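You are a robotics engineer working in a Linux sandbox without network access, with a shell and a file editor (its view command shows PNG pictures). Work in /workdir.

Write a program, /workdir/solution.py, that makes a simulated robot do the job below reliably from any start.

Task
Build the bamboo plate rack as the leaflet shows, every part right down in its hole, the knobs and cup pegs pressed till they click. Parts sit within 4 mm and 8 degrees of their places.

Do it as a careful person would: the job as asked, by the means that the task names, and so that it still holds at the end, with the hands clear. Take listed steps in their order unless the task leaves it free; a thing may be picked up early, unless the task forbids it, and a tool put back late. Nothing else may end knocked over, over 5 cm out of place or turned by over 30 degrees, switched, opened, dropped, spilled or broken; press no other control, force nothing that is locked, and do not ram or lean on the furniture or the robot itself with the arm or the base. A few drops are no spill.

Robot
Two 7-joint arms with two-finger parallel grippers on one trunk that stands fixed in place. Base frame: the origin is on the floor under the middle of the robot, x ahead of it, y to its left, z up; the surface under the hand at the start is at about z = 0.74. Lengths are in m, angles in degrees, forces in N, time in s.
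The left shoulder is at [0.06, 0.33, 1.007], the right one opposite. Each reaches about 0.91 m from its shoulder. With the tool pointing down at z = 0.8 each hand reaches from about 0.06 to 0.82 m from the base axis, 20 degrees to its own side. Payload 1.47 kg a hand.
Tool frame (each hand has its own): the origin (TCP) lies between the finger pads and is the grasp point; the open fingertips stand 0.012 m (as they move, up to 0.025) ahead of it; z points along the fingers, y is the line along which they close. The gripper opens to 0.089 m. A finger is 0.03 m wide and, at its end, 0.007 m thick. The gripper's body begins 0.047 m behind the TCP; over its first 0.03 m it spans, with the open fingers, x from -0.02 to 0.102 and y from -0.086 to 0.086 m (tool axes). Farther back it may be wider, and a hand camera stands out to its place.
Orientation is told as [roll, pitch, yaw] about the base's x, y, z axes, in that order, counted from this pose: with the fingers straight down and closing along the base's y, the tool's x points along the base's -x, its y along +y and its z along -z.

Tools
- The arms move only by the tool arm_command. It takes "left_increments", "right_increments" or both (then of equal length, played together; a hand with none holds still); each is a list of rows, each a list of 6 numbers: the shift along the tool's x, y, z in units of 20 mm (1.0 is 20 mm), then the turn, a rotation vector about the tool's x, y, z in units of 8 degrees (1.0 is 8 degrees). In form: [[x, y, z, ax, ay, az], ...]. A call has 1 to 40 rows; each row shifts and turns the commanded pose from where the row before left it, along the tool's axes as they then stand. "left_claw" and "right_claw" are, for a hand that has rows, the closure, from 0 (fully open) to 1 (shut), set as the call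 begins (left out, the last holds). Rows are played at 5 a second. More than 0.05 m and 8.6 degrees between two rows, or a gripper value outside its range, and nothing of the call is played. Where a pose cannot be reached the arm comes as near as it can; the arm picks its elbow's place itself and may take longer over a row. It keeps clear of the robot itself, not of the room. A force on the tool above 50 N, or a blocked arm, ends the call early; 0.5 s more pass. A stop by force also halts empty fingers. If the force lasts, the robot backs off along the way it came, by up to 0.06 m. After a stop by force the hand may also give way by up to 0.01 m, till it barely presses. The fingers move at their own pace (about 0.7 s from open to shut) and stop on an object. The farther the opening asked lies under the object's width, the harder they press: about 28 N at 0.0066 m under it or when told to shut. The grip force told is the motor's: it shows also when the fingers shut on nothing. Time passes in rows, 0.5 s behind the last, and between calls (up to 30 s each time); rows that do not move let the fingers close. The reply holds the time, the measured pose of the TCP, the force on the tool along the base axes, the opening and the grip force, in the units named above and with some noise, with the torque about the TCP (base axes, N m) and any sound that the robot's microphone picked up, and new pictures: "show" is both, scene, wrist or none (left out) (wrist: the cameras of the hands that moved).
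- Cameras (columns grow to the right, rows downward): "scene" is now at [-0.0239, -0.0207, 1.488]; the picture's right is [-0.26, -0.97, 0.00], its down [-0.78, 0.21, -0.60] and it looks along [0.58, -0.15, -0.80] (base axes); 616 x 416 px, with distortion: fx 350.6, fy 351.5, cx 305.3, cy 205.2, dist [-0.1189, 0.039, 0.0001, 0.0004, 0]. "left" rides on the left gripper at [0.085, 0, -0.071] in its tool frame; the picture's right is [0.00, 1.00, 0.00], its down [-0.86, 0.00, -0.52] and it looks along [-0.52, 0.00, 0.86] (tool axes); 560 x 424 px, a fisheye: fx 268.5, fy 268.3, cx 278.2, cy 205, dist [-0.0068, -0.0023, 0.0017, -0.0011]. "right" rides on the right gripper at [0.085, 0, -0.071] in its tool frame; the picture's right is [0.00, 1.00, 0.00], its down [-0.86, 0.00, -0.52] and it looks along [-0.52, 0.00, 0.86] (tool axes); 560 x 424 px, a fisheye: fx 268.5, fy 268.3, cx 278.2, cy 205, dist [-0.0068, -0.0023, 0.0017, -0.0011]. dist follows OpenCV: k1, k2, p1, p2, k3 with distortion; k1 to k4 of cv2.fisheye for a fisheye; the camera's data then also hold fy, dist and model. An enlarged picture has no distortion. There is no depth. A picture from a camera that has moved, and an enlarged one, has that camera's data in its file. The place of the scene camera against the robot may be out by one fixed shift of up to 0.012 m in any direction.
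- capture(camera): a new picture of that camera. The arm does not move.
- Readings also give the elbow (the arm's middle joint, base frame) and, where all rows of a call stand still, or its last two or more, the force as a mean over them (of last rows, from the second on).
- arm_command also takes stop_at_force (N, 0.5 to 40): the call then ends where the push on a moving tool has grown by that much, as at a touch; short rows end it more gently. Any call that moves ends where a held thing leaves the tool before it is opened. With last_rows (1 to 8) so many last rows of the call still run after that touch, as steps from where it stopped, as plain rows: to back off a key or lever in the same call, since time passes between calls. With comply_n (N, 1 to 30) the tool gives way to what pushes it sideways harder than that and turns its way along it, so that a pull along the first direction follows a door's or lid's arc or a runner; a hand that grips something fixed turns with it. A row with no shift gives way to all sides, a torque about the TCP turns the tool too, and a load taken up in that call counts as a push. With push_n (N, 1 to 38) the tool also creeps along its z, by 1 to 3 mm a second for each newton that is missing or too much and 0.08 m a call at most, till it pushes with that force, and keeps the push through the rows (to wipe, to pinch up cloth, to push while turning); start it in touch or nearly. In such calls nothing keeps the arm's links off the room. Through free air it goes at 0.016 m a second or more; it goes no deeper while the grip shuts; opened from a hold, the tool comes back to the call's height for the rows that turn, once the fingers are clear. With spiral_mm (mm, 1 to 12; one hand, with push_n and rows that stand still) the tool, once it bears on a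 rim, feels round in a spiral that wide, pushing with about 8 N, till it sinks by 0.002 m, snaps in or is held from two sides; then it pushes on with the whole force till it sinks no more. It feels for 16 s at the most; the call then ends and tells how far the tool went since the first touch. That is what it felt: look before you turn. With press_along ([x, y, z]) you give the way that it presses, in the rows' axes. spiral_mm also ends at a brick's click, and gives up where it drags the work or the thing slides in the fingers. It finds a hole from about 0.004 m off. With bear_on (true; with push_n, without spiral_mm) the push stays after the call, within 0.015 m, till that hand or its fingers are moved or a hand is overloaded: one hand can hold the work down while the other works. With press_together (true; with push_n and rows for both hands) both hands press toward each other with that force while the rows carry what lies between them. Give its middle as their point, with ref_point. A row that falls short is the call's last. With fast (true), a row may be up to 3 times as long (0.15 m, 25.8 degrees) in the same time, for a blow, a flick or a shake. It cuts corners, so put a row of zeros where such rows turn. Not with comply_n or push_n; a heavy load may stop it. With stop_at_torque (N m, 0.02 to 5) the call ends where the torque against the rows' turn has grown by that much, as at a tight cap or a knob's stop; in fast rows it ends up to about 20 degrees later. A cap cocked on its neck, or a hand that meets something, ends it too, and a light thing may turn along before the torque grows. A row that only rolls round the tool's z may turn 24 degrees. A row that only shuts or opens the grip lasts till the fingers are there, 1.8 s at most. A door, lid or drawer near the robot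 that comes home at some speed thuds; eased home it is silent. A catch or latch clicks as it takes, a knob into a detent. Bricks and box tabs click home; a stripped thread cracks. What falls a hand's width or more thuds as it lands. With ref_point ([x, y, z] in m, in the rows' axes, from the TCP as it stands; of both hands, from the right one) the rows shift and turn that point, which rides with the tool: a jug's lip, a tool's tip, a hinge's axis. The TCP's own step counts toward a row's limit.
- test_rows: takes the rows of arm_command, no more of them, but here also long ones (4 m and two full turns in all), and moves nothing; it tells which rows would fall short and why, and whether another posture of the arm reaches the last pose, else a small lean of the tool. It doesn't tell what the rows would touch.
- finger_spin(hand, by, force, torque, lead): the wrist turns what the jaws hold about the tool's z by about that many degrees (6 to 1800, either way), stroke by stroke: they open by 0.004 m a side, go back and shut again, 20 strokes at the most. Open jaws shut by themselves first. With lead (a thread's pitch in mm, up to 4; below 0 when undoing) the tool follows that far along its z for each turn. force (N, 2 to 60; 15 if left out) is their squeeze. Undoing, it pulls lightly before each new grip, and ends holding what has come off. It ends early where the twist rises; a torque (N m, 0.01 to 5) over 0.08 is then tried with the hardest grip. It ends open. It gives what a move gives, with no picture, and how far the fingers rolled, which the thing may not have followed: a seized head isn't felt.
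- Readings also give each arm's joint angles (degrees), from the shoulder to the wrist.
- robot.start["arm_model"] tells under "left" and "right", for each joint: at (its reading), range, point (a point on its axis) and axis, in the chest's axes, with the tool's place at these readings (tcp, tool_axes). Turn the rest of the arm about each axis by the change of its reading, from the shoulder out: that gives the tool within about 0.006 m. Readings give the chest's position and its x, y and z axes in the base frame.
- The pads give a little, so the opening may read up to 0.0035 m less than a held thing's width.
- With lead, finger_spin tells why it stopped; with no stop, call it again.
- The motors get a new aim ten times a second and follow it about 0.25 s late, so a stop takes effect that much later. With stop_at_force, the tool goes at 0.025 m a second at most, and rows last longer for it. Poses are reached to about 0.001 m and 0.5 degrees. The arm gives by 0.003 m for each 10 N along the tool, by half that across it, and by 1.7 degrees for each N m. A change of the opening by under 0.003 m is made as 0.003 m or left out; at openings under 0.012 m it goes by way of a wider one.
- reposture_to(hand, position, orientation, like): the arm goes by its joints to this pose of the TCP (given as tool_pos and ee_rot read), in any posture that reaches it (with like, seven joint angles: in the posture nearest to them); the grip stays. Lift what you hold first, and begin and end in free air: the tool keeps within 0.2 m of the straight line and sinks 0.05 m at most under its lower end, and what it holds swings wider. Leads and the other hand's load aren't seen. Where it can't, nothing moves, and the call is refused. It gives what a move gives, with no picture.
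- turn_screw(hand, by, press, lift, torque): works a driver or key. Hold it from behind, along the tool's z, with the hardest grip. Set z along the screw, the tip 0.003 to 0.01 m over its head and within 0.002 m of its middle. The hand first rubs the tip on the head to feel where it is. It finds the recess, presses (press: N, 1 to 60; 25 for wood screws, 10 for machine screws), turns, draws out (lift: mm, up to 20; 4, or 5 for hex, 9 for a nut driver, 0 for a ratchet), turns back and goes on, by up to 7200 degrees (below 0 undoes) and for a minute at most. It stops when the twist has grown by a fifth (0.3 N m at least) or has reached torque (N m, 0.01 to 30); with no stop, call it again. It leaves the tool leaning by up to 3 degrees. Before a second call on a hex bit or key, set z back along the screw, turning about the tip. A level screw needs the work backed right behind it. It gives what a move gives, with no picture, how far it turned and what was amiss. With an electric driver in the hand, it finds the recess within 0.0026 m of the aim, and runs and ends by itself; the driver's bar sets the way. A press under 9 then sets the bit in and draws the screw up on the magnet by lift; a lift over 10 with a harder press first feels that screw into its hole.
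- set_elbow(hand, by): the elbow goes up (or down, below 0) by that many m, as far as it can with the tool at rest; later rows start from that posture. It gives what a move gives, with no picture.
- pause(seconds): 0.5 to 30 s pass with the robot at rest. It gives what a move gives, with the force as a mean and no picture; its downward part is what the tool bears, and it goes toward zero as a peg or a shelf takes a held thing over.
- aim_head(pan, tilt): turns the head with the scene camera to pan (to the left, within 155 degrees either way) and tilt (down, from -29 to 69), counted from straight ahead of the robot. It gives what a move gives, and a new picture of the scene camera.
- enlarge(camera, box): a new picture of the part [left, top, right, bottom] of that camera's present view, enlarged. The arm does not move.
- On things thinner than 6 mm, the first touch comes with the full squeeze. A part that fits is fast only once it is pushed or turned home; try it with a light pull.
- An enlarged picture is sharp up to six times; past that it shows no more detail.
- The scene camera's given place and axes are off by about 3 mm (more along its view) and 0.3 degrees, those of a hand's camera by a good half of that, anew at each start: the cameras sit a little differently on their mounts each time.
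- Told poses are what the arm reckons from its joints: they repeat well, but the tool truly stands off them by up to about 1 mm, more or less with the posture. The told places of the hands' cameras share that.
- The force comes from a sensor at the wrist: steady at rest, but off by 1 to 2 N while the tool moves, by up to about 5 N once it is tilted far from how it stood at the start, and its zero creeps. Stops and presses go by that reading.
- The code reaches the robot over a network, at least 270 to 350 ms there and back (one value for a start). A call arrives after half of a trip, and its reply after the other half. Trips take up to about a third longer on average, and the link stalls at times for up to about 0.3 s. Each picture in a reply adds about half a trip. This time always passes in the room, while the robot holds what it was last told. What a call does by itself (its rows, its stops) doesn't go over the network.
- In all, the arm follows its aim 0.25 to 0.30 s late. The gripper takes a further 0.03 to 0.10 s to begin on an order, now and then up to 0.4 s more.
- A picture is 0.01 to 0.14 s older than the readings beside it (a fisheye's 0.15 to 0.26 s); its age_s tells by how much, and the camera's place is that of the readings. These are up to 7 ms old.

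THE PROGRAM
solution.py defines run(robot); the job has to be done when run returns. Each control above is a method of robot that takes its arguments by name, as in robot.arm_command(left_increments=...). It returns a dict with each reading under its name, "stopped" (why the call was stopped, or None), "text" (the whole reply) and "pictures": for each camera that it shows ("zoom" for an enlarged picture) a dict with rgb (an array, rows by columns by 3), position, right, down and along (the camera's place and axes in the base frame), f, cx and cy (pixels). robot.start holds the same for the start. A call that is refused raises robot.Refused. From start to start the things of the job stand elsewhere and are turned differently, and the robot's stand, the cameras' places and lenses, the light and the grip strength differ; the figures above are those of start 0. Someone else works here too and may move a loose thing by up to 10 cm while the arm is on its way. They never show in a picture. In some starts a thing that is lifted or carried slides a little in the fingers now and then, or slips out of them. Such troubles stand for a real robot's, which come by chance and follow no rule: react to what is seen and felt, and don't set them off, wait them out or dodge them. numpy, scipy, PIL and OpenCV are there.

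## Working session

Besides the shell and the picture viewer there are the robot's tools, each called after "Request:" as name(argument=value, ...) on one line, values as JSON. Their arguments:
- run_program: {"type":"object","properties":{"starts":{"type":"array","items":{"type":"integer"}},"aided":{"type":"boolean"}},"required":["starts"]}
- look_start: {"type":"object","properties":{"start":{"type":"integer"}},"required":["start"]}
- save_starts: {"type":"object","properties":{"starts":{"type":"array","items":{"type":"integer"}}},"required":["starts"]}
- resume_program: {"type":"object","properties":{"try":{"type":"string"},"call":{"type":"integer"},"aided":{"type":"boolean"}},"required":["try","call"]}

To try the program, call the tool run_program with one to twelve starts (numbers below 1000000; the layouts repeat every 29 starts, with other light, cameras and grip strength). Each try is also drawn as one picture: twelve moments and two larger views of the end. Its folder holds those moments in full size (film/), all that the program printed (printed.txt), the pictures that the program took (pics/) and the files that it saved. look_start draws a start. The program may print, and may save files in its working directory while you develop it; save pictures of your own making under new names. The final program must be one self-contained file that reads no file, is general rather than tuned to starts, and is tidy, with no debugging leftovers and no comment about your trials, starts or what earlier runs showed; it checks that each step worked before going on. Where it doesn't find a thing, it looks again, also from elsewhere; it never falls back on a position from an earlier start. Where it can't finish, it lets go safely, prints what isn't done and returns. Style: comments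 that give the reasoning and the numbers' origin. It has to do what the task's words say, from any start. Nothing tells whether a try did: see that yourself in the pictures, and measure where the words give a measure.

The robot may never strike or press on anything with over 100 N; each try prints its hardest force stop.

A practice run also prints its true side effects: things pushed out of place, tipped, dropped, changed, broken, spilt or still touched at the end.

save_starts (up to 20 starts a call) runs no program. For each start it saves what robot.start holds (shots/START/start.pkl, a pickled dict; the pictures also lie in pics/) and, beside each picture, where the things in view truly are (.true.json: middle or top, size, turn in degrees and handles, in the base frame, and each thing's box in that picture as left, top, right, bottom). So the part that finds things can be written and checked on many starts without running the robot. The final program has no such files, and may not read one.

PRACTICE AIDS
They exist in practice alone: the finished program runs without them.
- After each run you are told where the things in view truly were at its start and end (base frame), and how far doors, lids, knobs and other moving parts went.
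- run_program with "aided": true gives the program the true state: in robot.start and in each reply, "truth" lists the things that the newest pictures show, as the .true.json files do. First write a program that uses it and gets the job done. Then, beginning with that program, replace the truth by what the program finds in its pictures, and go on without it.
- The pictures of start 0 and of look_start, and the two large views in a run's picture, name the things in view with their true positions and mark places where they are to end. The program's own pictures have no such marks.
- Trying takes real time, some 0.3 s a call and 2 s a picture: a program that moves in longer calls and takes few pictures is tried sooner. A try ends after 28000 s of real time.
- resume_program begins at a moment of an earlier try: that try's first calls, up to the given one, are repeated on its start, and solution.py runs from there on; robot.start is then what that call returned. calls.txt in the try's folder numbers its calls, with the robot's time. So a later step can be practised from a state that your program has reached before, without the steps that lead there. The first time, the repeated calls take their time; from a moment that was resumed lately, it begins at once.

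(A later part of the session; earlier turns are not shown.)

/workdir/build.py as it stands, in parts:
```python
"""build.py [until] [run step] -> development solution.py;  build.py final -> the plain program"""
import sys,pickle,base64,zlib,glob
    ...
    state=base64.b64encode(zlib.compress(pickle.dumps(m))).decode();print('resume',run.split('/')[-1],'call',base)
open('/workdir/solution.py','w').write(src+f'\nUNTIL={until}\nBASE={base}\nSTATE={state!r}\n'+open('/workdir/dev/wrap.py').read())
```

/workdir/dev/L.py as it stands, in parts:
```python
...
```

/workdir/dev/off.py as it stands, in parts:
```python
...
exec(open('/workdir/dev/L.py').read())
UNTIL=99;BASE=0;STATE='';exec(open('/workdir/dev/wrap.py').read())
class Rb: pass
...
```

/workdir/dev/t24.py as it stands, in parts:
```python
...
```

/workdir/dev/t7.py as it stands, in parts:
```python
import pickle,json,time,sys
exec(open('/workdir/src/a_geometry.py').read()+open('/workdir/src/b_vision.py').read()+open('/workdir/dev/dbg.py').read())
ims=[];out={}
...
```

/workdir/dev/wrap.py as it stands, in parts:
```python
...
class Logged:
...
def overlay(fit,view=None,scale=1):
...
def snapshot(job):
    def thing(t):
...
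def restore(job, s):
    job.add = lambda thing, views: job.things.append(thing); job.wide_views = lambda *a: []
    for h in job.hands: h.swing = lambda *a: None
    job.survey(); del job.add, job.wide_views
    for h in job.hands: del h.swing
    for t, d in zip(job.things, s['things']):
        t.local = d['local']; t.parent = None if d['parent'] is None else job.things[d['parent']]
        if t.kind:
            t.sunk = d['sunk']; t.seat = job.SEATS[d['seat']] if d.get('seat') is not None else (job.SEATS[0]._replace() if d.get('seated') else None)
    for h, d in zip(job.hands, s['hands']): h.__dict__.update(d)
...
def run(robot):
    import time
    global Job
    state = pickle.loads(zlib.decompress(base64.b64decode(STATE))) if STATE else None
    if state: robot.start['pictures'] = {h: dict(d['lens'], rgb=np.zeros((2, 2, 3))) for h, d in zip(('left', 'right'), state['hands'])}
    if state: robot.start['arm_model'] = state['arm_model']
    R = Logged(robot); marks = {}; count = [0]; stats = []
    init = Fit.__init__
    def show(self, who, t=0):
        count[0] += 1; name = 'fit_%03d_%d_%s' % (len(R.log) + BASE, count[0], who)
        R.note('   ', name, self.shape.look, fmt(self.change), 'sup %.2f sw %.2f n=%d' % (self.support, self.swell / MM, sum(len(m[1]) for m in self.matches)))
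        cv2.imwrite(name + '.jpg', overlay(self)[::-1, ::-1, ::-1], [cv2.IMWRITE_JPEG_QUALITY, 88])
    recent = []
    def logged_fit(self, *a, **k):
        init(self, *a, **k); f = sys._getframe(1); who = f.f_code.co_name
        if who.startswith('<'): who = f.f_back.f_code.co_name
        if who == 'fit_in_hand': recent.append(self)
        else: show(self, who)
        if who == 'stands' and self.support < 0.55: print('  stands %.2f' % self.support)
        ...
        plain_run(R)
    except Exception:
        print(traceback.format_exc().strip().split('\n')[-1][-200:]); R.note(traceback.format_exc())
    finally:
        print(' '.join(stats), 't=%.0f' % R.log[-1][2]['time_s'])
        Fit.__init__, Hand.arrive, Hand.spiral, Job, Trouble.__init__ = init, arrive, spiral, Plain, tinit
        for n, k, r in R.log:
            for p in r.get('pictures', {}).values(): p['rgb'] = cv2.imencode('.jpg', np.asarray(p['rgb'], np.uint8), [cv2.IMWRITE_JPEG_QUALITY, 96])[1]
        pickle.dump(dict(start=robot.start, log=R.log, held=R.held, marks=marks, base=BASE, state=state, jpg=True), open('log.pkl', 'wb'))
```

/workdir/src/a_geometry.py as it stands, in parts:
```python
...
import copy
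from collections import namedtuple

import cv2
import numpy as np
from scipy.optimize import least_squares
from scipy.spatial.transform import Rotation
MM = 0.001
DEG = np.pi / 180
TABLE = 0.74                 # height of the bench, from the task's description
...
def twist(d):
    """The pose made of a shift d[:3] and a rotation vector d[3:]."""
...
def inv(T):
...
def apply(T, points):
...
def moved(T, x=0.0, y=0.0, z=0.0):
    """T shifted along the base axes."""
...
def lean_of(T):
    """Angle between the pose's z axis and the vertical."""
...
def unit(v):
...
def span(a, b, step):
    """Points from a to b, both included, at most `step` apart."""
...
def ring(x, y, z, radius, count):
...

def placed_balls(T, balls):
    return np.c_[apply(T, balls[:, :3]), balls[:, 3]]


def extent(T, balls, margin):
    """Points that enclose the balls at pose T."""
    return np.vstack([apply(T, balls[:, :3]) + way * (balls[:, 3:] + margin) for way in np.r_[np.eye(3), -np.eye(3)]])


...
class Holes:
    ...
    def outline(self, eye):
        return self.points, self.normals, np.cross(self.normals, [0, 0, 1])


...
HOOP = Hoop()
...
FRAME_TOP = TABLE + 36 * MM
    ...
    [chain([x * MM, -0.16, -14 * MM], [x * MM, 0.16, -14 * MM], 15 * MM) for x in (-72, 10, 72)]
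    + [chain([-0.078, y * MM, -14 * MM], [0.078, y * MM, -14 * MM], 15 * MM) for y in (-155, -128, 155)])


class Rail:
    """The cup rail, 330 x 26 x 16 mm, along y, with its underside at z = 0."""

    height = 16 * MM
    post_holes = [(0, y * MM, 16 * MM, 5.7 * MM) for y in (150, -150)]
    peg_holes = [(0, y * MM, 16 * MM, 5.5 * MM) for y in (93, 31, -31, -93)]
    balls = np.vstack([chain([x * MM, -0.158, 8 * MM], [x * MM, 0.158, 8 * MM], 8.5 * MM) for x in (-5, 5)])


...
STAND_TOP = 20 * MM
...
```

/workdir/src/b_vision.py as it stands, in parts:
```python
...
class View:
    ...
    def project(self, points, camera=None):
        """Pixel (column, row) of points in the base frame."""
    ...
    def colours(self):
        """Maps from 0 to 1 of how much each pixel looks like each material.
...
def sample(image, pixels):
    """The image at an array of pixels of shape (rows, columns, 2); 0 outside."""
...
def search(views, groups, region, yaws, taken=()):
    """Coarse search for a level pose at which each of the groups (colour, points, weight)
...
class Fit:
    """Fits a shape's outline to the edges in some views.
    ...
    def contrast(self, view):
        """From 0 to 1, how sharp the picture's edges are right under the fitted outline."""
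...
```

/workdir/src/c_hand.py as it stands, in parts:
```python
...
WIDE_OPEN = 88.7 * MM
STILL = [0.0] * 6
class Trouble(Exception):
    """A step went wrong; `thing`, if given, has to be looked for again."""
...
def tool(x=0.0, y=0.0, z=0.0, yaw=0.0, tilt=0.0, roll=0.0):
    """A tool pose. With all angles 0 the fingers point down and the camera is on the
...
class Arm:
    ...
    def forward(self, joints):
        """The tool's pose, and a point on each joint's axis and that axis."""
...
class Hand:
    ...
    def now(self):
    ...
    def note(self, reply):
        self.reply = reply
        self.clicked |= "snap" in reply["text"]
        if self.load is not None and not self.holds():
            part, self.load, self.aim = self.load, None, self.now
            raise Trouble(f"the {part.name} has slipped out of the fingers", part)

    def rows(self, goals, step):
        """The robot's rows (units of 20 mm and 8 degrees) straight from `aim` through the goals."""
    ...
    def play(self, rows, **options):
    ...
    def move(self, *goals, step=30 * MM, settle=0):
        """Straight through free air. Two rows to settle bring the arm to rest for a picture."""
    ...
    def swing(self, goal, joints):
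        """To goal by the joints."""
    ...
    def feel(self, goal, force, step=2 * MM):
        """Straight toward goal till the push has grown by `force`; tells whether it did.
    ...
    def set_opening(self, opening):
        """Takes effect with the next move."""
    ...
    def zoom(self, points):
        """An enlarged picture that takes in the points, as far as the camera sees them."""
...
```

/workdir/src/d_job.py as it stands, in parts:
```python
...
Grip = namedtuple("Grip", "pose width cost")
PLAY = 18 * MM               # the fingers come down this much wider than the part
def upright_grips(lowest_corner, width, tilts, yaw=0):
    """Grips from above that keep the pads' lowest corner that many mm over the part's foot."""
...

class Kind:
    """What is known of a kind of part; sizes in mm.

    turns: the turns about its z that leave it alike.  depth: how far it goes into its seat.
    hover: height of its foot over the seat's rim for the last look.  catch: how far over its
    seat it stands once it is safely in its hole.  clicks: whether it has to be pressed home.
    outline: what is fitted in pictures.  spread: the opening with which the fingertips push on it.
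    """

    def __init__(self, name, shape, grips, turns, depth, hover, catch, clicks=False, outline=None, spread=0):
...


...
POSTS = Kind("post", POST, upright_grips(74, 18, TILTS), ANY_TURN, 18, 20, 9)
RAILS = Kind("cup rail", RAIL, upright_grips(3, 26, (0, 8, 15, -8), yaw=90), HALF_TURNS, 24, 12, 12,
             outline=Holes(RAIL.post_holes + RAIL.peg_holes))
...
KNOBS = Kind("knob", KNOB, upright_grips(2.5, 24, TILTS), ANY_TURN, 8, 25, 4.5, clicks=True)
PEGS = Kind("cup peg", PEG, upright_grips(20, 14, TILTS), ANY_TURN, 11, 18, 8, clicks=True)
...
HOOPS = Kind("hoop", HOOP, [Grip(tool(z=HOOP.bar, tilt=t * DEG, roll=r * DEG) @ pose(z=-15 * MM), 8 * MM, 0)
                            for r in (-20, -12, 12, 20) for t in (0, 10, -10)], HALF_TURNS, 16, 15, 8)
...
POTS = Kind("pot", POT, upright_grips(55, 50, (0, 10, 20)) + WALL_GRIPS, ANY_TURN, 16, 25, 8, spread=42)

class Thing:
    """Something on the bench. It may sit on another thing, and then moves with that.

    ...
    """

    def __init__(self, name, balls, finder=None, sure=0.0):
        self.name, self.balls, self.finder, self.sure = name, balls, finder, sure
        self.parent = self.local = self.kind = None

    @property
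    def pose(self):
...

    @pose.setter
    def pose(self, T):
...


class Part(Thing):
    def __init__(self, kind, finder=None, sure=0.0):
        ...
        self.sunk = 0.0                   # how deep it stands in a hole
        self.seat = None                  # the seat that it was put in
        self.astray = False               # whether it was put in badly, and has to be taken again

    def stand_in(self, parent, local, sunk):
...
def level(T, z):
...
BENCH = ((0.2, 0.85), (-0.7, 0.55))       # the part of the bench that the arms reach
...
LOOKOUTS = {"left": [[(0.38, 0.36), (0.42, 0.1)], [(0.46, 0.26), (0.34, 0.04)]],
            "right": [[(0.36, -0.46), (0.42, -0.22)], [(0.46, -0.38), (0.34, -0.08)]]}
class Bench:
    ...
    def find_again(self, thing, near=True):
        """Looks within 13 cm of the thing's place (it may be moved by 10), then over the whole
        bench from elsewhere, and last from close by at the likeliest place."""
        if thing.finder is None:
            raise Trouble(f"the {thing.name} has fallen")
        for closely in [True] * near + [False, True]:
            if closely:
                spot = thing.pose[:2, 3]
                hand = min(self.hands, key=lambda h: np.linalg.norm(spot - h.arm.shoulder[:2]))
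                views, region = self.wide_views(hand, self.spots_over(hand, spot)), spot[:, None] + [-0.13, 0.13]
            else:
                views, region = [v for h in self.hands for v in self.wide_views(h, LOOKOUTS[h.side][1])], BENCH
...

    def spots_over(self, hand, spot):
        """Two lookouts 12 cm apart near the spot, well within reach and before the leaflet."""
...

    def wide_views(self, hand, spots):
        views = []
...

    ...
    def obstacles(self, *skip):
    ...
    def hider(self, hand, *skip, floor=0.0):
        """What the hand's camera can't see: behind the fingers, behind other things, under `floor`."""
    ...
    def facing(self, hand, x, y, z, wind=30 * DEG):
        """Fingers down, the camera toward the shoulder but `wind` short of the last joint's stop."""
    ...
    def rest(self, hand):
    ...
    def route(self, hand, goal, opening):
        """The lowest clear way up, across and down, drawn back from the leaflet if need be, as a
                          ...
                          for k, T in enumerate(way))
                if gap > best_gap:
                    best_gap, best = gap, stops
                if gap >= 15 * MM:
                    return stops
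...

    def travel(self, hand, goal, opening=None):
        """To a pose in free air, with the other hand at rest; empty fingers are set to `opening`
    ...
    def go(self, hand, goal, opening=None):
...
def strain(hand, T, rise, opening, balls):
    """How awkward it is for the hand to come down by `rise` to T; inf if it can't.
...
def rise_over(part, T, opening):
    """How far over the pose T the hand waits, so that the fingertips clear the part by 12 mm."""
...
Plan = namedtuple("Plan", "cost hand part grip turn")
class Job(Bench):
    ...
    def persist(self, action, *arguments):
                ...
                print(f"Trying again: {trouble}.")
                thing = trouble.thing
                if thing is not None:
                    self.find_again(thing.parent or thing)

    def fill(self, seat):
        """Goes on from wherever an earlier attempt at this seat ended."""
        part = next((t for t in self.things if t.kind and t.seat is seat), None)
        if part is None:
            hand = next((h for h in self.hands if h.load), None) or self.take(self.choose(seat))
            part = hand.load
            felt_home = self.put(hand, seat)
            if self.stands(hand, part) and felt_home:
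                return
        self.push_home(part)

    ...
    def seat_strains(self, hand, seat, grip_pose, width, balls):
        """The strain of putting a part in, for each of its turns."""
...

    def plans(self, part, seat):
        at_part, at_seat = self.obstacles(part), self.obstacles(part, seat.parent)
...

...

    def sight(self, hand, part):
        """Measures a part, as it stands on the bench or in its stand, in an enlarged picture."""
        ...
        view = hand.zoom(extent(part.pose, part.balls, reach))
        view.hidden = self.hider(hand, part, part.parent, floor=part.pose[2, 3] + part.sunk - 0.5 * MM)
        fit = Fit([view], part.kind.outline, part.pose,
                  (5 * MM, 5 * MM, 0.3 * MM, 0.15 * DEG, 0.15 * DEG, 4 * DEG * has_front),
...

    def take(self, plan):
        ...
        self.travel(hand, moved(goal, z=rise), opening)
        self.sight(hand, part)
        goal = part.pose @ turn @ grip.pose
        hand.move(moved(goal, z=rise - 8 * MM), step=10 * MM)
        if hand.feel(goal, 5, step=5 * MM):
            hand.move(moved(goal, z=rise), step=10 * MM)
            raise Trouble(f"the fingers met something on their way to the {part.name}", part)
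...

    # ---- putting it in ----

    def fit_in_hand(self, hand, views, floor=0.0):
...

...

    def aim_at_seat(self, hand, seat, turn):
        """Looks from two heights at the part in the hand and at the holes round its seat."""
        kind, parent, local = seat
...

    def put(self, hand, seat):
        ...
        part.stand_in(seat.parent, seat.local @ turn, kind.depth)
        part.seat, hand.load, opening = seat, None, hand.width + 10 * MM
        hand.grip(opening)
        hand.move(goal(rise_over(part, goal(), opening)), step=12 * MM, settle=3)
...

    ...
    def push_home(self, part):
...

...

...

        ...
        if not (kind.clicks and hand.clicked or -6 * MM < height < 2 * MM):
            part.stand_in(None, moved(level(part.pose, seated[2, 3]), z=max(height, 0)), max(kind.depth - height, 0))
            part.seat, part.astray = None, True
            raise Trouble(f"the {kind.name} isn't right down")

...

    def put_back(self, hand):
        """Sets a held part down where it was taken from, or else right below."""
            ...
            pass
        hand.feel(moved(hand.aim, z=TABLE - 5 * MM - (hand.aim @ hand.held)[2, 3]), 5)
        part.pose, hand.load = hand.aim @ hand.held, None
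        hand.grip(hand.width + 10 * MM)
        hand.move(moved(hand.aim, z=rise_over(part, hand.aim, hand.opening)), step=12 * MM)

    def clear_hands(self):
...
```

View /workdir/v/a.png

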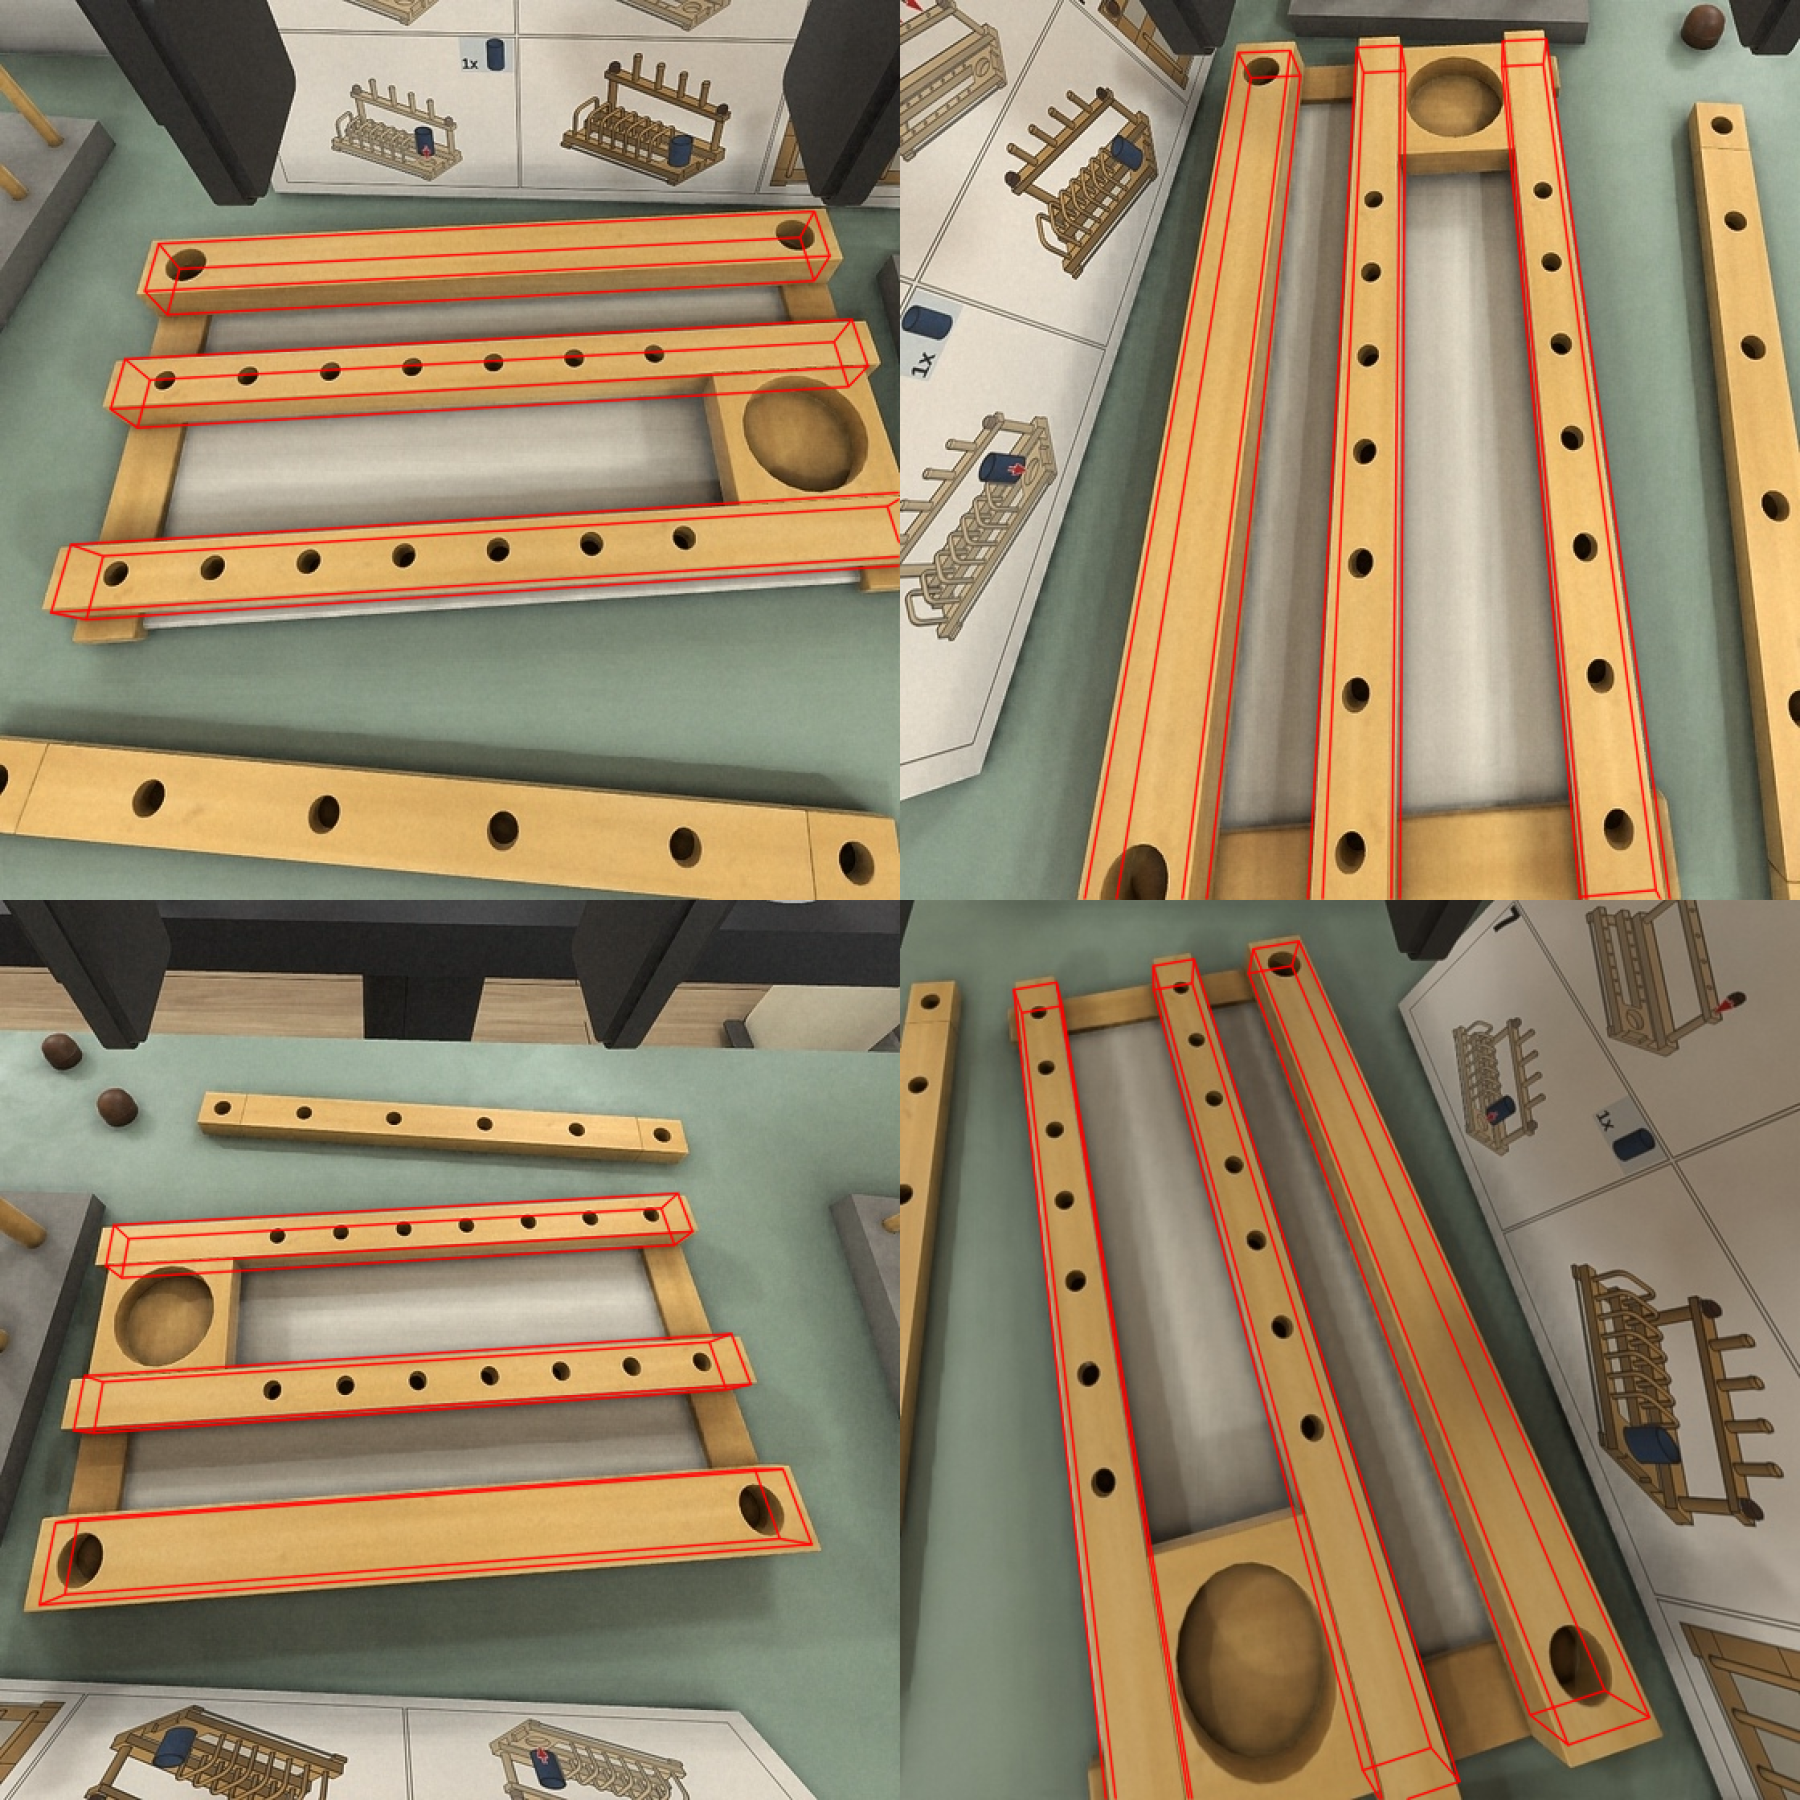

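```bash
cd /workdir; python3 dev/t24.py "[((-82,-170,-22),(-58,170,0)),((-2,-170,-22),(22,170,0)),((56,-170,-22),(88,170,0)),((-88,138,-36),(88,162,-22)),((-88,-162,-36),(88,-138,-22)),((-58,-162,-22),(-2,-94,0))]"; python3 -c "
import cv2;im=cv2.imread('/workdir/v/a.png');cv2.imwrite('/workdir/v/a.png',np.hstack([im[150:700,:900],im[1100:1650,:900]])) if (np:=__import__('numpy')) else 0"
```

```text
[19, 22, 25, 30, 33, 36]
```

View /workdir/v/a.png

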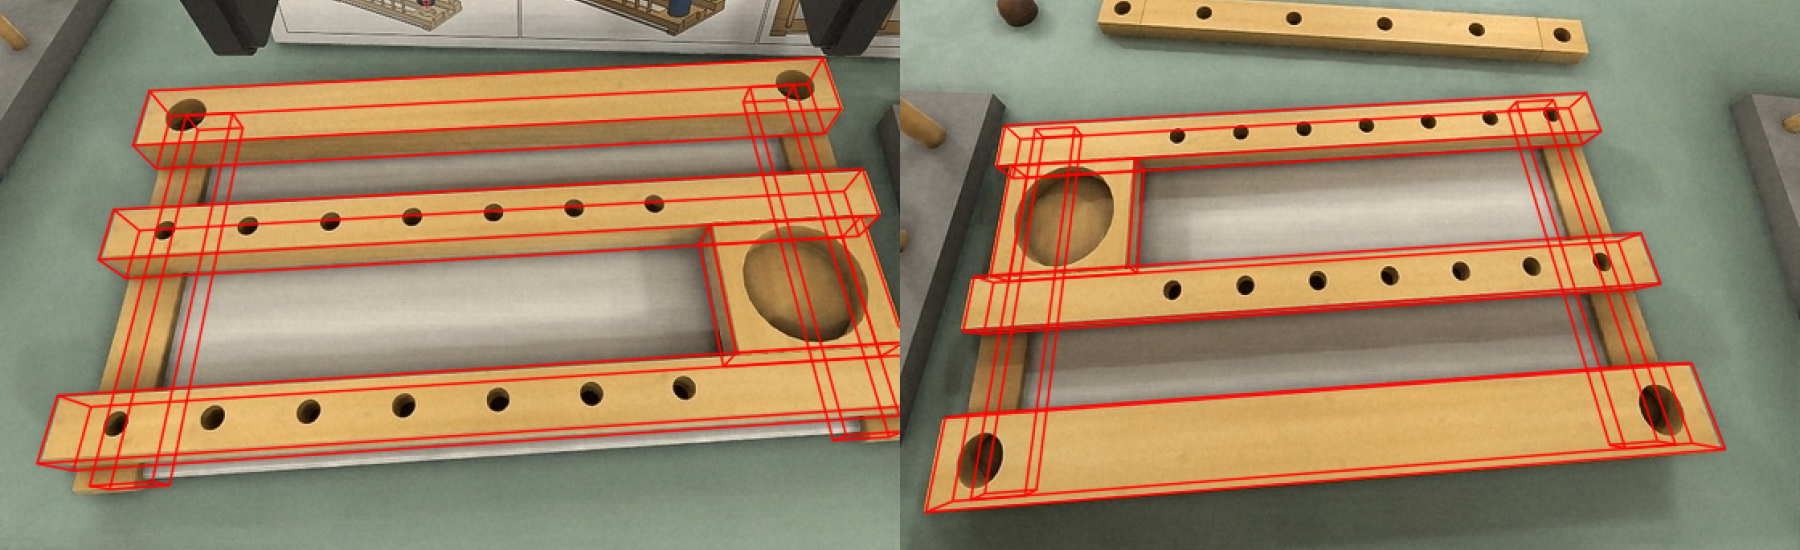

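```bash
cd /workdir; python3 - <<'E'
def sub(f,old,new,n=1):
    s=open(f).read();assert s.count(old)>=1,(f,old);assert n==0 or s.count(old)==n,(f,old,s.count(old));open(f,'w').write(s.replace(old,new))
A,B,C,D='src/a_geometry.py','src/b_vision.py','src/c_hand.py','src/d_job.py'
sub(A,"from scipy.optimize import least_squares","from scipy.optimize import differential_evolution, least_squares")
sub(A,'''def placed_balls(T, balls):''','''def block(low, high):
    """Small balls that fill a box with those corners, in mm."""
    steps = [span((a + 2) * MM, (b - 2) * MM, 6 * MM) for a, b in zip(low, high)]
    return np.stack(np.meshgrid(*steps, [3 * MM]), axis=-1).reshape(-1, 4)


def placed_balls(T, balls):''')
sub(A,'''def extent(T, balls, margin):''','''def bottom(T, balls):
    """Height of the lowest point of the balls at pose T."""
    return (apply(T, balls[:, :3])[:, 2] - balls[:, 3]).min()


def extent(T, balls, margin):''')
sub(A,'''        return self.points, self.normals, np.cross(self.normals, [0, 0, 1])''','''        seen = self.points[:, 2] < eye[2]
        return self.points[seen], self.normals[seen], np.cross(self.normals[seen], [0, 0, 1])''')
sub(A,'''for y in (-155, 0, 155)])''' if 0 else '''for y in (-155, -128, 155)])
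''','''for y in (-155, -128, 155)])
# Its wood more exactly: three bars, two low cross bars and the pot's block.
FRAME_WOOD = np.vstack([block((a, -170, -22), (b, 170, 0)) for a, b in ((-82, -58), (-2, 22), (56, 88))]
                       + [block((-90, y, -36), (90, y + 22, -22)) for y in (-170, 148)]
                       + [block((-58, -162, -22), (-2, -94, 0))])
''')
sub(A,'''    height = 16 * MM
    post_holes''','''    look, height = "wood", 16 * MM
    post_holes''')
open(B,'a').write('''

def mark_strays(view, colour, known):
    """Gives the view a map "stray": that colour, where none of the known balls accounts for it."""
    stray = view.colours()[colour].copy()
    depths = apply(inv(view.camera), known[:, :3])[:, 2]
    known, depths = known[depths > 0.05], depths[depths > 0.05]
    for pixel, radius in zip(view.project(known[:, :3]), (known[:, 3] + 2 * MM) * view.picture["f"] / depths):
        cv2.circle(stray, pixel.round().astype(int).tolist(), int(radius + 1), 0, -1)
    view.colours()["stray"] = stray


def stray_groups(shape, T):
    """Groups for `search` of a part at pose T. Wood before known wood counts a third, so the
    score is 0.33 on any known wood and 1 for a part that lies clear of it."""
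    balls, ways = placed_balls(T, shape.balls)[:, None], ring(0, 0, 0, 1, 8)
    inside = (balls[..., :3] + 0.6 * balls[..., 3:] * ways).reshape(-1, 3)
    outside = (balls[..., :3] + (balls[..., 3:] + 5 * MM) * ways).reshape(-1, 3)
    outside = outside[(np.linalg.norm(outside[:, :2] - balls[..., :2], axis=2) > balls[..., 3] + 3 * MM).all(axis=0)]
    inside, outside = [np.random.default_rng(0).permutation(points)[:70] for points in (inside, outside)]
    return [("stray", inside, 2 / 3), (shape.look, inside, 1 / 3), ("stray", outside, -2 / 3)]


def find_stray(views, shape, region, sectors):
    """(score, pose), best first, of a part that stands or lies level on the bench, on a stand or
    on the frame; one for each of those and for each sector of turns."""
    found = []
    for floor in (TABLE, TABLE + STAND_TOP, FRAME_TOP):
        for lean in (0, 90 * DEG):
            T = pose(pitch=lean) @ pose(z=-shape.height / 2, yaw=90 * DEG * (shape is HOOP))
            T = moved(T, z=floor - bottom(T, shape.balls))
            all_round = lean or not isinstance(shape, Turned)
            for yaws in np.split(np.arange(0, 360, 5) * DEG, sectors) if all_round else [[0]]:
                score, place = search(views, stray_groups(shape, T), region, yaws)
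                found.append((score, moved(place, z=-TABLE) @ T))
    return sorted(found, key=lambda option: -option[0])


def tip_stray(views, shape, T):
    """The pose near T, tipped by up to 40 degrees, at which the colours match best."""
    groups, middle = stray_groups(shape, T), apply(T, [0, 0, shape.height / 2])

    def mismatch(changes):
        turns, total = Rotation.from_rotvec(changes[3:].T).as_matrix(), 0
        for colour, points, weight in groups:
            at = np.einsum("sij,pj->spi", turns, points - middle) + (middle + changes[:3].T)[:, None]
            total -= weight * sum(sample(v.colours()[colour], v.project(at)).mean(axis=1) for v in views)
        return total

    reach = np.array([15 * MM, 15 * MM, 25 * MM, 40 * DEG, 40 * DEG, 15 * DEG])
    change = differential_evolution(mismatch, np.c_[-reach, reach], x0=np.zeros(6), maxiter=60, seed=0,
                                    polish=False, vectorized=True, updating="deferred").x
    return pose(*middle) @ twist(change) @ pose(*-middle) @ T
''')

# ---- kinds
sub(D,'''class Kind:
''','''def lying_grips(place, width, depth, yaw=0, tilts=(0, 20, 35, -20, -35), turn=0, cost=0):
    """Grips from above of a part that lies on its side, after that turn about its z. The pads
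    reach `depth` below the point `place` of the part; all in mm."""
    lying = pose(pitch=90 * DEG) @ pose(yaw=turn * DEG) @ pose(*np.negative(place) * MM)
    return [Grip(inv(lying) @ grip.pose, grip.width, cost)
            for half_turn in (0, 180) for grip in upright_grips(-depth, width, tilts, yaw + half_turn)]


class Kind:
''')
sub(D,'''class Thing:
''','''# For a part that has fallen over: its grips, and the lean at which it is set down again. From
# there a knob and the rail drop onto their bases, and the hand needn't turn so far.
RIGHTING = {
    POSTS: (lying_grips((0, 0, 75), 18, 7), 0),
    RAILS: ([grip for y in (0, 60, -60) for grip in lying_grips((0, y, 8), 16, -3, 90, [0])], 45),
    KNOBS: (lying_grips((0, 0, 11), 24, 10), 30),
    PEGS: (lying_grips((0, 0, 40), 14, 5), 0),
    HOOPS: (lying_grips((0, 0, 89), 8, 2, 90, [0], 90)
            + [grip for x in (40, -40) for grip in lying_grips((x, 0, 45), 8, 2, 0, (0, 15, -15), 90, np.inf)], 0),
    POTS: (lying_grips((0, 0, 45), 50, 16), 0)}


class Thing:
''')
sub(D,'''        self.astray = False               # whether it was put in badly, and has to be taken again
''','''        self.astray = False               # whether it was put in badly or has fallen

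    @property
    def lies(self):
        return lean_of(self.pose) > 35 * DEG

    def come_loose(self, T, sunk=0.0):
        self.stand_in(None, T, sunk)
        self.seat, self.astray = None, True
''')
sub(D,'''            part.stand_in(None, moved(level(part.pose, seated[2, 3]), z=max(height, 0)), max(kind.depth - height, 0))
            part.seat, part.astray = None, True
''','''            part.come_loose(level(part.pose, seated[2, 3] + max(height, 0)), max(kind.depth - height, 0))
''')
sub(C,'''            part, self.load, self.aim = self.load, None, self.now
''','''            part, self.load, self.aim = self.load, None, self.now
            part.come_loose(self.now @ self.held)
''')
# ---- bench
sub(D,'''        if thing.finder is None:
            raise Trouble(f"the {thing.name} has fallen")
''','')
sub(D,'''                hand = min(self.hands, key=lambda h: np.linalg.norm(spot - h.arm.shoulder[:2]))
                views, region = self.wide_views(hand, self.spots_over(hand, spot)), spot[:, None] + [-0.13, 0.13]
''','''                hand, middle = self.lookout(spot)
                aside = 0.06 * unit(middle - hand.arm.shoulder[:2])[::-1] * [1, -1]
                views, region = self.wide_views(hand, [middle + aside, middle - aside]), spot[:, None] + [-0.13, 0.13]
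''')
s=open(D).read()
old=s[s.index("    def spots_over("):s.index("    def wide_views(")]
sub(D,old,'''    def find_fallen(self, part):
        """Looks from three sides at where a part fell, and else at the likeliest place on the
        bench. It may lie anyhow: its colour gives some poses, and its edges decide among them."""
        kind, spot = part.kind, part.pose @ pose(z=part.kind.shape.height / 2)
        for attempt in range(4):
            (hand, middle), views = self.lookout(spot[:2, 3]), []
            for wind in (30, 120, 210):
                self.travel(hand, self.facing(hand, *middle, 1.02, wind * DEG), WIDE_OPEN)
                views.append(hand.zoom(ring(*spot[:2, 3], FRAME_TOP, 0.2, 8)))
                views[-1].hidden = self.hider(hand, part)
            fit = self.fit_fallen(part, views, spot[:2, 3:] + [-0.15, 0.15])
            if fit.support > 0.4:
                part.come_loose(fit.pose)
                before, spot = spot, fit.pose @ pose(z=kind.shape.height / 2)
                if np.linalg.norm((spot - before)[:2, 3]) < 0.09:      # else not all three saw it well
                    return
            else:
                views = [v for h in self.hands for v in self.wide_views(h, LOOKOUTS[h.side][attempt % 2])]
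                self.mark_strays(part, views)
                spot = find_stray(views, kind.shape, BENCH, 1)[0][1]
        raise Trouble(f"the fallen {part.name} can't be found")

    def mark_strays(self, part, views):
        colour = part.kind.shape.look
        known = [placed_balls(t.pose, t.balls + [0, 0, 0, 2 * MM]) for t in self.things
                 if t is self.leaflet or t.kind and t.kind.shape.look == colour and t is not part]
        for view in views:
            mark_strays(view, colour, np.vstack(known + [placed_balls(self.frame.pose, FRAME_WOOD)] * (colour == "wood")))

    def fit_fallen(self, part, views, region):
        shape = part.kind.shape
        self.mark_strays(part, views)
        guesses = [T for _, T in find_stray(views, shape, region, 12)[:14]]
        guesses += [tip_stray(views, shape, T) for T in guesses[:6]]
        fits = [Fit(views, part.kind.outline, T, [3 * MM] * 3 + [4 * DEG] * 3, {0: 3 * MM, 1: 3 * MM, 2: 6 * MM},
                    pose(*apply(T, [0, 0, shape.height / 2]))) for T in guesses]
        best = max(fits, key=lambda fit: sum(fit.contrast(view) for view in views))
        if isinstance(shape, Turned) and lean_of(best.pose) > 10 * DEG:    # turn its x downward
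            best.pose = best.pose @ pose(yaw=np.arctan2(-best.pose[2, 1], -best.pose[2, 0]))
        return best

    def lookout(self, spot):
        """The nearer hand, and a place for it near the spot, well within reach and before the leaflet."""
        hand = min(self.hands, key=lambda h: np.linalg.norm(spot - h.arm.shoulder[:2]))
        away = spot - hand.arm.shoulder[:2]
        middle = hand.arm.shoulder[:2] + unit(away) * np.clip(np.linalg.norm(away) - 0.04, 0.3, 0.52)
        limit = self.leaflet.pose[0, 3] - 0.08 if self.leaflet in self.things else 0.43
        return hand, np.minimum(middle, [limit, 1])

''')
sub(D,'''                if gap > best_gap:
                    best_gap, best = gap, stops
''','''                if load is not None:      # a turning load may also swing down to the bench
                    gap = min(gap, min(bottom(T, load) for T in way) - TABLE)
                if gap > best_gap:
                    best_gap, best = gap, stops
''')
sub(D,'''                thing = trouble.thing
                if thing is not None:
                    self.find_again(thing.parent or thing)
''','''                thing = trouble.thing
                if thing is not None and thing.astray:
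                    self.find_fallen(thing)
                elif thing is not None:
                    self.find_again(thing.parent or thing)
''')
sub(D,'''        self.parent = self.local = self.kind = None
''','''        self.parent = self.local = self.kind = None
        self.astray = False               # whether it was put in badly or has fallen
''')
sub(D,'''        self.seat = None                  # the seat that it was put in
        self.astray = False               # whether it was put in badly or has fallen
''','''        self.seat = None                  # the seat that it was put in
''')
sub(D,'''        if part is None:
            hand = next(''','''        if part is None:
            for _ in range(3):
                fallen = next((t for t in self.things if t.astray and t.lies), None)
                if fallen is not None:
                    self.stand_up(fallen, seat)
            hand = next(''')
sub(D,'''        part.seat, hand.load, opening = seat, None, hand.width + 10 * MM
''','''        part.seat, part.astray, hand.load, opening = seat, False, None, hand.width + 10 * MM
''')
s=open(D).read()
old=s[s.index("    def plans("):s.index("    def sight(")]
sub(D,old,'''    def takes(self, part, grips):
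        """Plans for each way that a hand can take the part."""
        balls = self.obstacles(part)
        for hand, grip, turn in product(self.hands, grips, part.kind.turns):
            T, opening = part.pose @ turn @ grip.pose, grip.width + PLAY
            # The fingers feel for what a fallen part lies on, so they need no room there.
            T = moved(T, z=4 * MM * part.lies)
            cost = strain(hand, T, rise_over(part, T, opening), opening, balls)
            if cost < np.inf:
                crossing = np.clip(-5 * hand.sign * part.pose[1, 3], -0.5, 1)      # each arm keeps to its side
                yield Plan(cost + crossing, hand, part, grip, turn)

    def has_way(self, plan):
        T, opening = plan.part.pose @ plan.turn @ plan.grip.pose, plan.grip.width + PLAY
        return self.route(plan.hand, moved(T, z=rise_over(plan.part, T, opening)), max(plan.hand.opening, opening))

    def plans(self, part, seat):
        balls, rests = self.obstacles(part, seat.parent), {}
        for plan in self.takes(part, part.kind.grips):
            key = plan.hand, id(plan.grip)
            if key not in rests:
                rests[key] = min(self.seat_strains(plan.hand, seat, plan.grip.pose, plan.grip.width, balls))
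            if rests[key] < np.inf:
                yield plan._replace(cost=plan.cost + plan.grip.cost + rests[key])

    def choose(self, seat):
        """The easiest plan to which the way is clear. Of like parts the two nearest come first,
        so that the camera needn't look past the others."""
        parts = [t for t in self.things if t.kind is seat.kind and t.seat is None]
        parts = [t for t in parts if t.astray] or sorted(parts, key=lambda t: t.pose[0, 3])
        for some in (parts[:2], parts[2:]):
            plans = sorted((plan for part in some for plan in self.plans(part, seat)), key=lambda plan: plan.cost)
            plan = next(filter(self.has_way, plans[:12]), None)
            if plan:
                return plan
        raise Trouble(f"no hand reaches both a {seat.kind.name} and its seat", parts[0])

''')
sub(A,"from collections import namedtuple\n","from collections import namedtuple\nfrom itertools import product\n")
sub(D,'''        view.hidden = self.hider(hand, part, part.parent, floor=part.pose[2, 3] + part.sunk - 0.5 * MM)
''','''        view.hidden = self.hider(hand, part, part.parent, floor=bottom(part.pose, part.balls) + part.sunk - 0.5 * MM)
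''') if 0 else None
sub(D,'''        self.sight(hand, part)
        goal = part.pose @ turn @ grip.pose
        hand.move(moved(goal, z=rise - 8 * MM), step=10 * MM)
        if hand.feel(goal, 5, step=5 * MM):
''','''        if not part.lies:                 # else it has just been measured
            self.sight(hand, part)
        goal = part.pose @ turn @ grip.pose
        hand.move(moved(goal, z=rise - 8 * MM), step=10 * MM)
        touched = hand.feel(moved(goal, z=-3 * MM), 3) if part.lies else hand.feel(goal, 5, step=5 * MM)
        if touched and hand.now[2, 3] > goal[2, 3] + 2 * MM * part.lies:
''')
sub(D,'''    # ---- putting it in ----
''','''    # ---- a part that has fallen over ----

    def clearings(self, part, lean):
        """Poses of the part at that lean, in the three places before the frame with the most room."""
        balls, turn = self.obstacles(part), pose(yaw=90 * DEG * (part.kind is HOOPS))
        T = pose(pitch=lean) @ turn @ pose(z=-part.kind.shape.height / 2 * (lean > 60 * DEG))
        T = moved(T, z=TABLE - bottom(T, part.balls))
        spots = apply(level(self.frame.pose, TABLE), [(x, y, 0) for x in (-0.15, -0.19) for y in span(-0.15, 0.15, 0.05)])

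        def room(points):
            return (np.linalg.norm(points[:, None] - balls[:, :3], axis=2) - balls[:, 3]).min()

        spots = sorted(spots, key=lambda spot: 0.1 * abs(spot[1]) - room(spot[None]))[:3]
        poses = [pose(*spot[:2], 0, yaw * DEG) @ T for spot in spots for yaw in range(0, 360, 15)]
        return [T for T in poses if room(apply(T, part.balls[:, :3])) > part.balls[:, 3].max() + 25 * MM]

    def plan_righting(self, part, seat):
        """The plan to take a lying part and the pose to set it down in: upright if any grip
        allows that, else lying as it is but out in the open."""
        grips, lean = RIGHTING[part.kind]
        balls, takes = self.obstacles(part), sorted(self.takes(part, grips), key=lambda plan: plan.cost)
        upright = [plan for plan in takes if plan.grip.cost < np.inf]
        if part.kind is HOOPS:            # the same hand goes on to the seat with it
            at_seat = self.obstacles(part, seat.parent)
            upright = [plan for plan in upright
                       if min(self.seat_strains(plan.hand, seat, HOOPS.grips[0].pose, 8 * MM, at_seat)) < np.inf]
        for plans, stops in ((upright, self.clearings(part, lean * DEG)), (takes, self.clearings(part, 90 * DEG))):
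            options = [(plan.cost + strain(plan.hand, moved(stop @ plan.grip.pose, z=5 * MM), 20 * MM,
                                           plan.grip.width + 10 * MM, balls), plan, stop)
                       for plan in plans[:16] for stop in stops]
            for cost, plan, stop in sorted(options, key=lambda option: option[0]):
                if cost < np.inf and self.has_way(plan):
                    return plan, stop
        raise Trouble(f"no hand reaches the fallen {part.name}", part)

    def stand_up(self, part, seat):
        plan, stop = self.plan_righting(part, seat)
        hand = self.take(plan)
        goal = stop @ inv(hand.held)
        try:
            self.travel(hand, moved(goal, z=25 * MM))
        except Trouble:
            if hand.load is not None:
                self.put_back(hand)
            raise
        hand.feel(moved(goal, z=-10 * MM), 3)
        if part.kind is HOOPS and lean_of(stop) < 45 * DEG:
            self.roll_round_bar(hand)
        else:
            self.let_go(hand)
            self.find_fallen(part)

    def roll_round_bar(self, hand):
        """A hoop can't stand by itself. So while its feet are pressed on the bench, the hand rolls
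        round its bar from level to 20 degrees short of upright. The pads' friction draws the
        bar up to 5 mm deeper between them, and the hand sinks as much."""
        part, hoop = hand.load, hand.aim @ hand.held
        bar = hoop @ pose(z=HOOP.bar)
        way = np.sign(hand.held[2, 1])
        goals = [moved(bar @ pose(roll=way * angle * DEG) @ inv(bar) @ hand.aim, z=-(4 + angle / 14) * MM)
                 for angle in range(0, 71, 5)]
        hand.move(*goals, step=2 * MM)
        hand.held = inv(hand.now) @ hoop
        hand.move(moved(hand.aim, z=30 * MM), step=6 * MM, settle=2)
        part.pose = hand.source = hoop

    # ---- putting it in ----
''')
sub(D,'''        part.pose, hand.load = hand.aim @ hand.held, None
        hand.grip(hand.width + 10 * MM)
        hand.move(moved(hand.aim, z=rise_over(part, hand.aim, hand.opening)), step=12 * MM)
''','''        self.let_go(hand)
''')
sub(D,'''        hand.feel(moved(hand.aim, z=TABLE - 5 * MM - (hand.aim @ hand.held)[2, 3]), 5)
''','''        hand.feel(moved(hand.aim, z=TABLE - 5 * MM - bottom(hand.aim @ hand.held, part.balls)), 5)
''')
sub(D,'''    def put_back(self, hand):''','''    def let_go(self, hand):
        part, hand.load = hand.load, None
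        part.pose = hand.aim @ hand.held
        hand.grip(hand.width + 10 * MM)
        hand.move(moved(hand.aim, z=rise_over(part, hand.aim, hand.opening)), step=12 * MM)

    def put_back(self, hand):''')
E
python3 - <<'E'
exec(open('/workdir/dev/L.py').read())
np.set_printoptions(precision=2,suppress=True)
for g in RIGHTING[HOOPS][0][:2]:
    held=inv(g.pose);way=np.sign(held[2,1]);bar=pose(z=HOOP.bar)
    T=bar@pose(roll=way*70*DEG)@inv(bar)@g.pose
    print(g.pose[:3,2],g.pose[:3,3]/MM,T[:3,2],T[:3,3]/MM)
for k,(G,l) in RIGHTING.items():
    print(k.name,[(int(round(lean_of(pose(pitch=l*DEG)@g.pose@inv(tool()))/DEG))) for g in G])
E
```

```text
[ 0. -1. -0.] [-0.  22.5 89. ] [ 0.   -0.34  0.94] [-0.    7.7  67.86]
[ 0. -1. -0.] [-0.  22.5 89. ] [ 0.   -0.34  0.94] [-0.    7.7  67.86]
post [90, 110, 125, 70, 55, 90, 70, 55, 110, 125]
cup rail [45, 45, 45, 45, 45, 45]
knob [60, 80, 95, 40, 25, 60, 40, 25, 80, 95]
cup peg [90, 110, 125, 70, 55, 90, 70, 55, 110, 125]
hoop [90, 90, 90, 105, 75, 90, 75, 105, 90, 105, 75, 90, 75, 105]
pot [90, 110, 125, 70, 55, 90, 70, 55, 110, 125]
```

```bash
cd /workdir; cat > dev/sub.py <<'E'
def sub(f,old,new,n=1):
    f='/workdir/'+f;s=open(f).read();assert s.count(old)>=1,(f,old);assert n==0 or s.count(old)==n,(f,old,s.count(old));open(f,'w').write(s.replace(old,new))
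def between(f,a,b):
    s=open('/workdir/'+f).read();i=s.index(a);return s[i:s.index(b,i)]
A,B,C,D,W='src/a_geometry.py','src/b_vision.py','src/c_hand.py','src/d_job.py','dev/wrap.py'
E
python3 - <<'E'
exec(open('/workdir/dev/sub.py').read())
sub(D,"way = np.sign(hand.held[2, 1])","way = -np.sign(hand.held[2, 1])")
sub('build.py',"""f'\\nUNTIL={until}\\n""","""f'\\nDROPS={__import__("os").environ.get("DROPS","{}")}\\nUNTIL={until}\\n""")
sub('dev/off.py',"UNTIL=99;","DROPS={};UNTIL=99;")
sub(W,"        if who == 'fit_in_hand': recent.append(self)\n","        if who in ('fit_in_hand', 'fit_fallen'): recent.append(self)\n")
sub(W,"""        def aim_at_seat(self, hand, seat, turn):
""","""        def fit_fallen(self, part, views, region):
            del recent[:]; best = Plain.fit_fallen(self, part, views, region); mid = [0, 0, part.kind.shape.height / 2]
            def d(f): return '%s lean %.0f c%s s%.2f' % (np.round(apply(f.pose, mid), 4).tolist(), lean_of(f.pose) / DEG, [int(100 * f.contrast(v)) for v in views], f.support)
            R.note('   fallen', recent.index(best), d(best))
            near = sorted(R.log[-1][2].get('truth') or [], key=lambda t: np.linalg.norm(t['centre'] - apply(best.pose, mid)))[:1]
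            R.note('   truth', [(t['name'], t['centre'], t['tilt']) for t in near])
            ims = []
            for v in views:
                u, w = np.clip(v.project(apply(best.pose, mid)), 0, 899).astype(int); h = 300 if part.kind is RAILS else 200
                ims.append(cv2.resize(np.pad(overlay(best, v), ((h, h), (h, h), (0, 0)))[w:w + 2 * h, u:u + 2 * h], (400, 400)))
            cv2.imwrite('fallen_%03d.jpg' % (len(R.log) + BASE), np.hstack(ims)[..., ::-1])
            falls.append(dict(call=len(R.log) + BASE, state=snapshot(self), part=self.things.index(part), region=region, pose=best.pose))
            stats.append('fallen%s%.0f/%.2f' % (part.name[-4:], lean_of(best.pose) / DEG, best.support))
            return best
        def plan_righting(self, part, seat):
            plan, stop = Plain.plan_righting(self, part, seat)
            R.note('   righting', plan.hand.side, 'cost %.1f' % plan.cost, 'lean at take %.0f' % (lean_of(part.pose @ plan.turn @ plan.grip.pose @ inv(tool())) / DEG), 'stop', np.round(stop[:3, 3], 3), '%.0f' % (lean_of(stop) / DEG))
            return plan, stop
        def aim_at_seat(self, hand, seat, turn):
            share = drops.pop(next(i for i, s in enumerate(self.SEATS) if s is seat), None)
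            if share is not None:
                goal = moved(seat.parent.pose @ seat.local @ turn @ inv(hand.held), z=seat.kind.depth + seat.kind.hover + 25 * MM)
                other = self.left if hand is self.right else self.right
                if np.linalg.norm((other.aim - self.rest(other))[:3, 3]) > 0.02: self.go(other, self.rest(other))
                stops = self.route(hand, goal, hand.opening); hand.move(stops[0][0])
                at = share * (len(stops) - 1); i = min(int(at), len(stops) - 2)
                for stop in stops[1:i + 1]: hand.swing(*stop)
                joints = stops[i][1] + (at - i) * (stops[i + 1][1] - stops[i][1]); hand.swing(hand.arm.forward(joints)[0], joints)
                hand.set_opening(hand.width + 12 * MM); hand.play(hand.rows([moved(hand.aim, *(stops[i + 1][0] - stops[i][0])[:3, 3] * 0.1)], 20 * MM) + [STILL] * 2)
""")
sub(W,"stats = []\n","stats = []; falls = []; drops = dict(DROPS(robot) if callable(DROPS) else DROPS)\n")
sub(W,"marks=marks, base","marks=marks, falls=falls, base")
sub(W,"            t.sunk = d['sunk'];","            t.astray = d.get('astray', False); t.sunk = d['sunk'];")
E
DROPS="{0:0.45}" python3 build.py 1 020_start5 0
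```

```text
resume 020_start5 call 36
```

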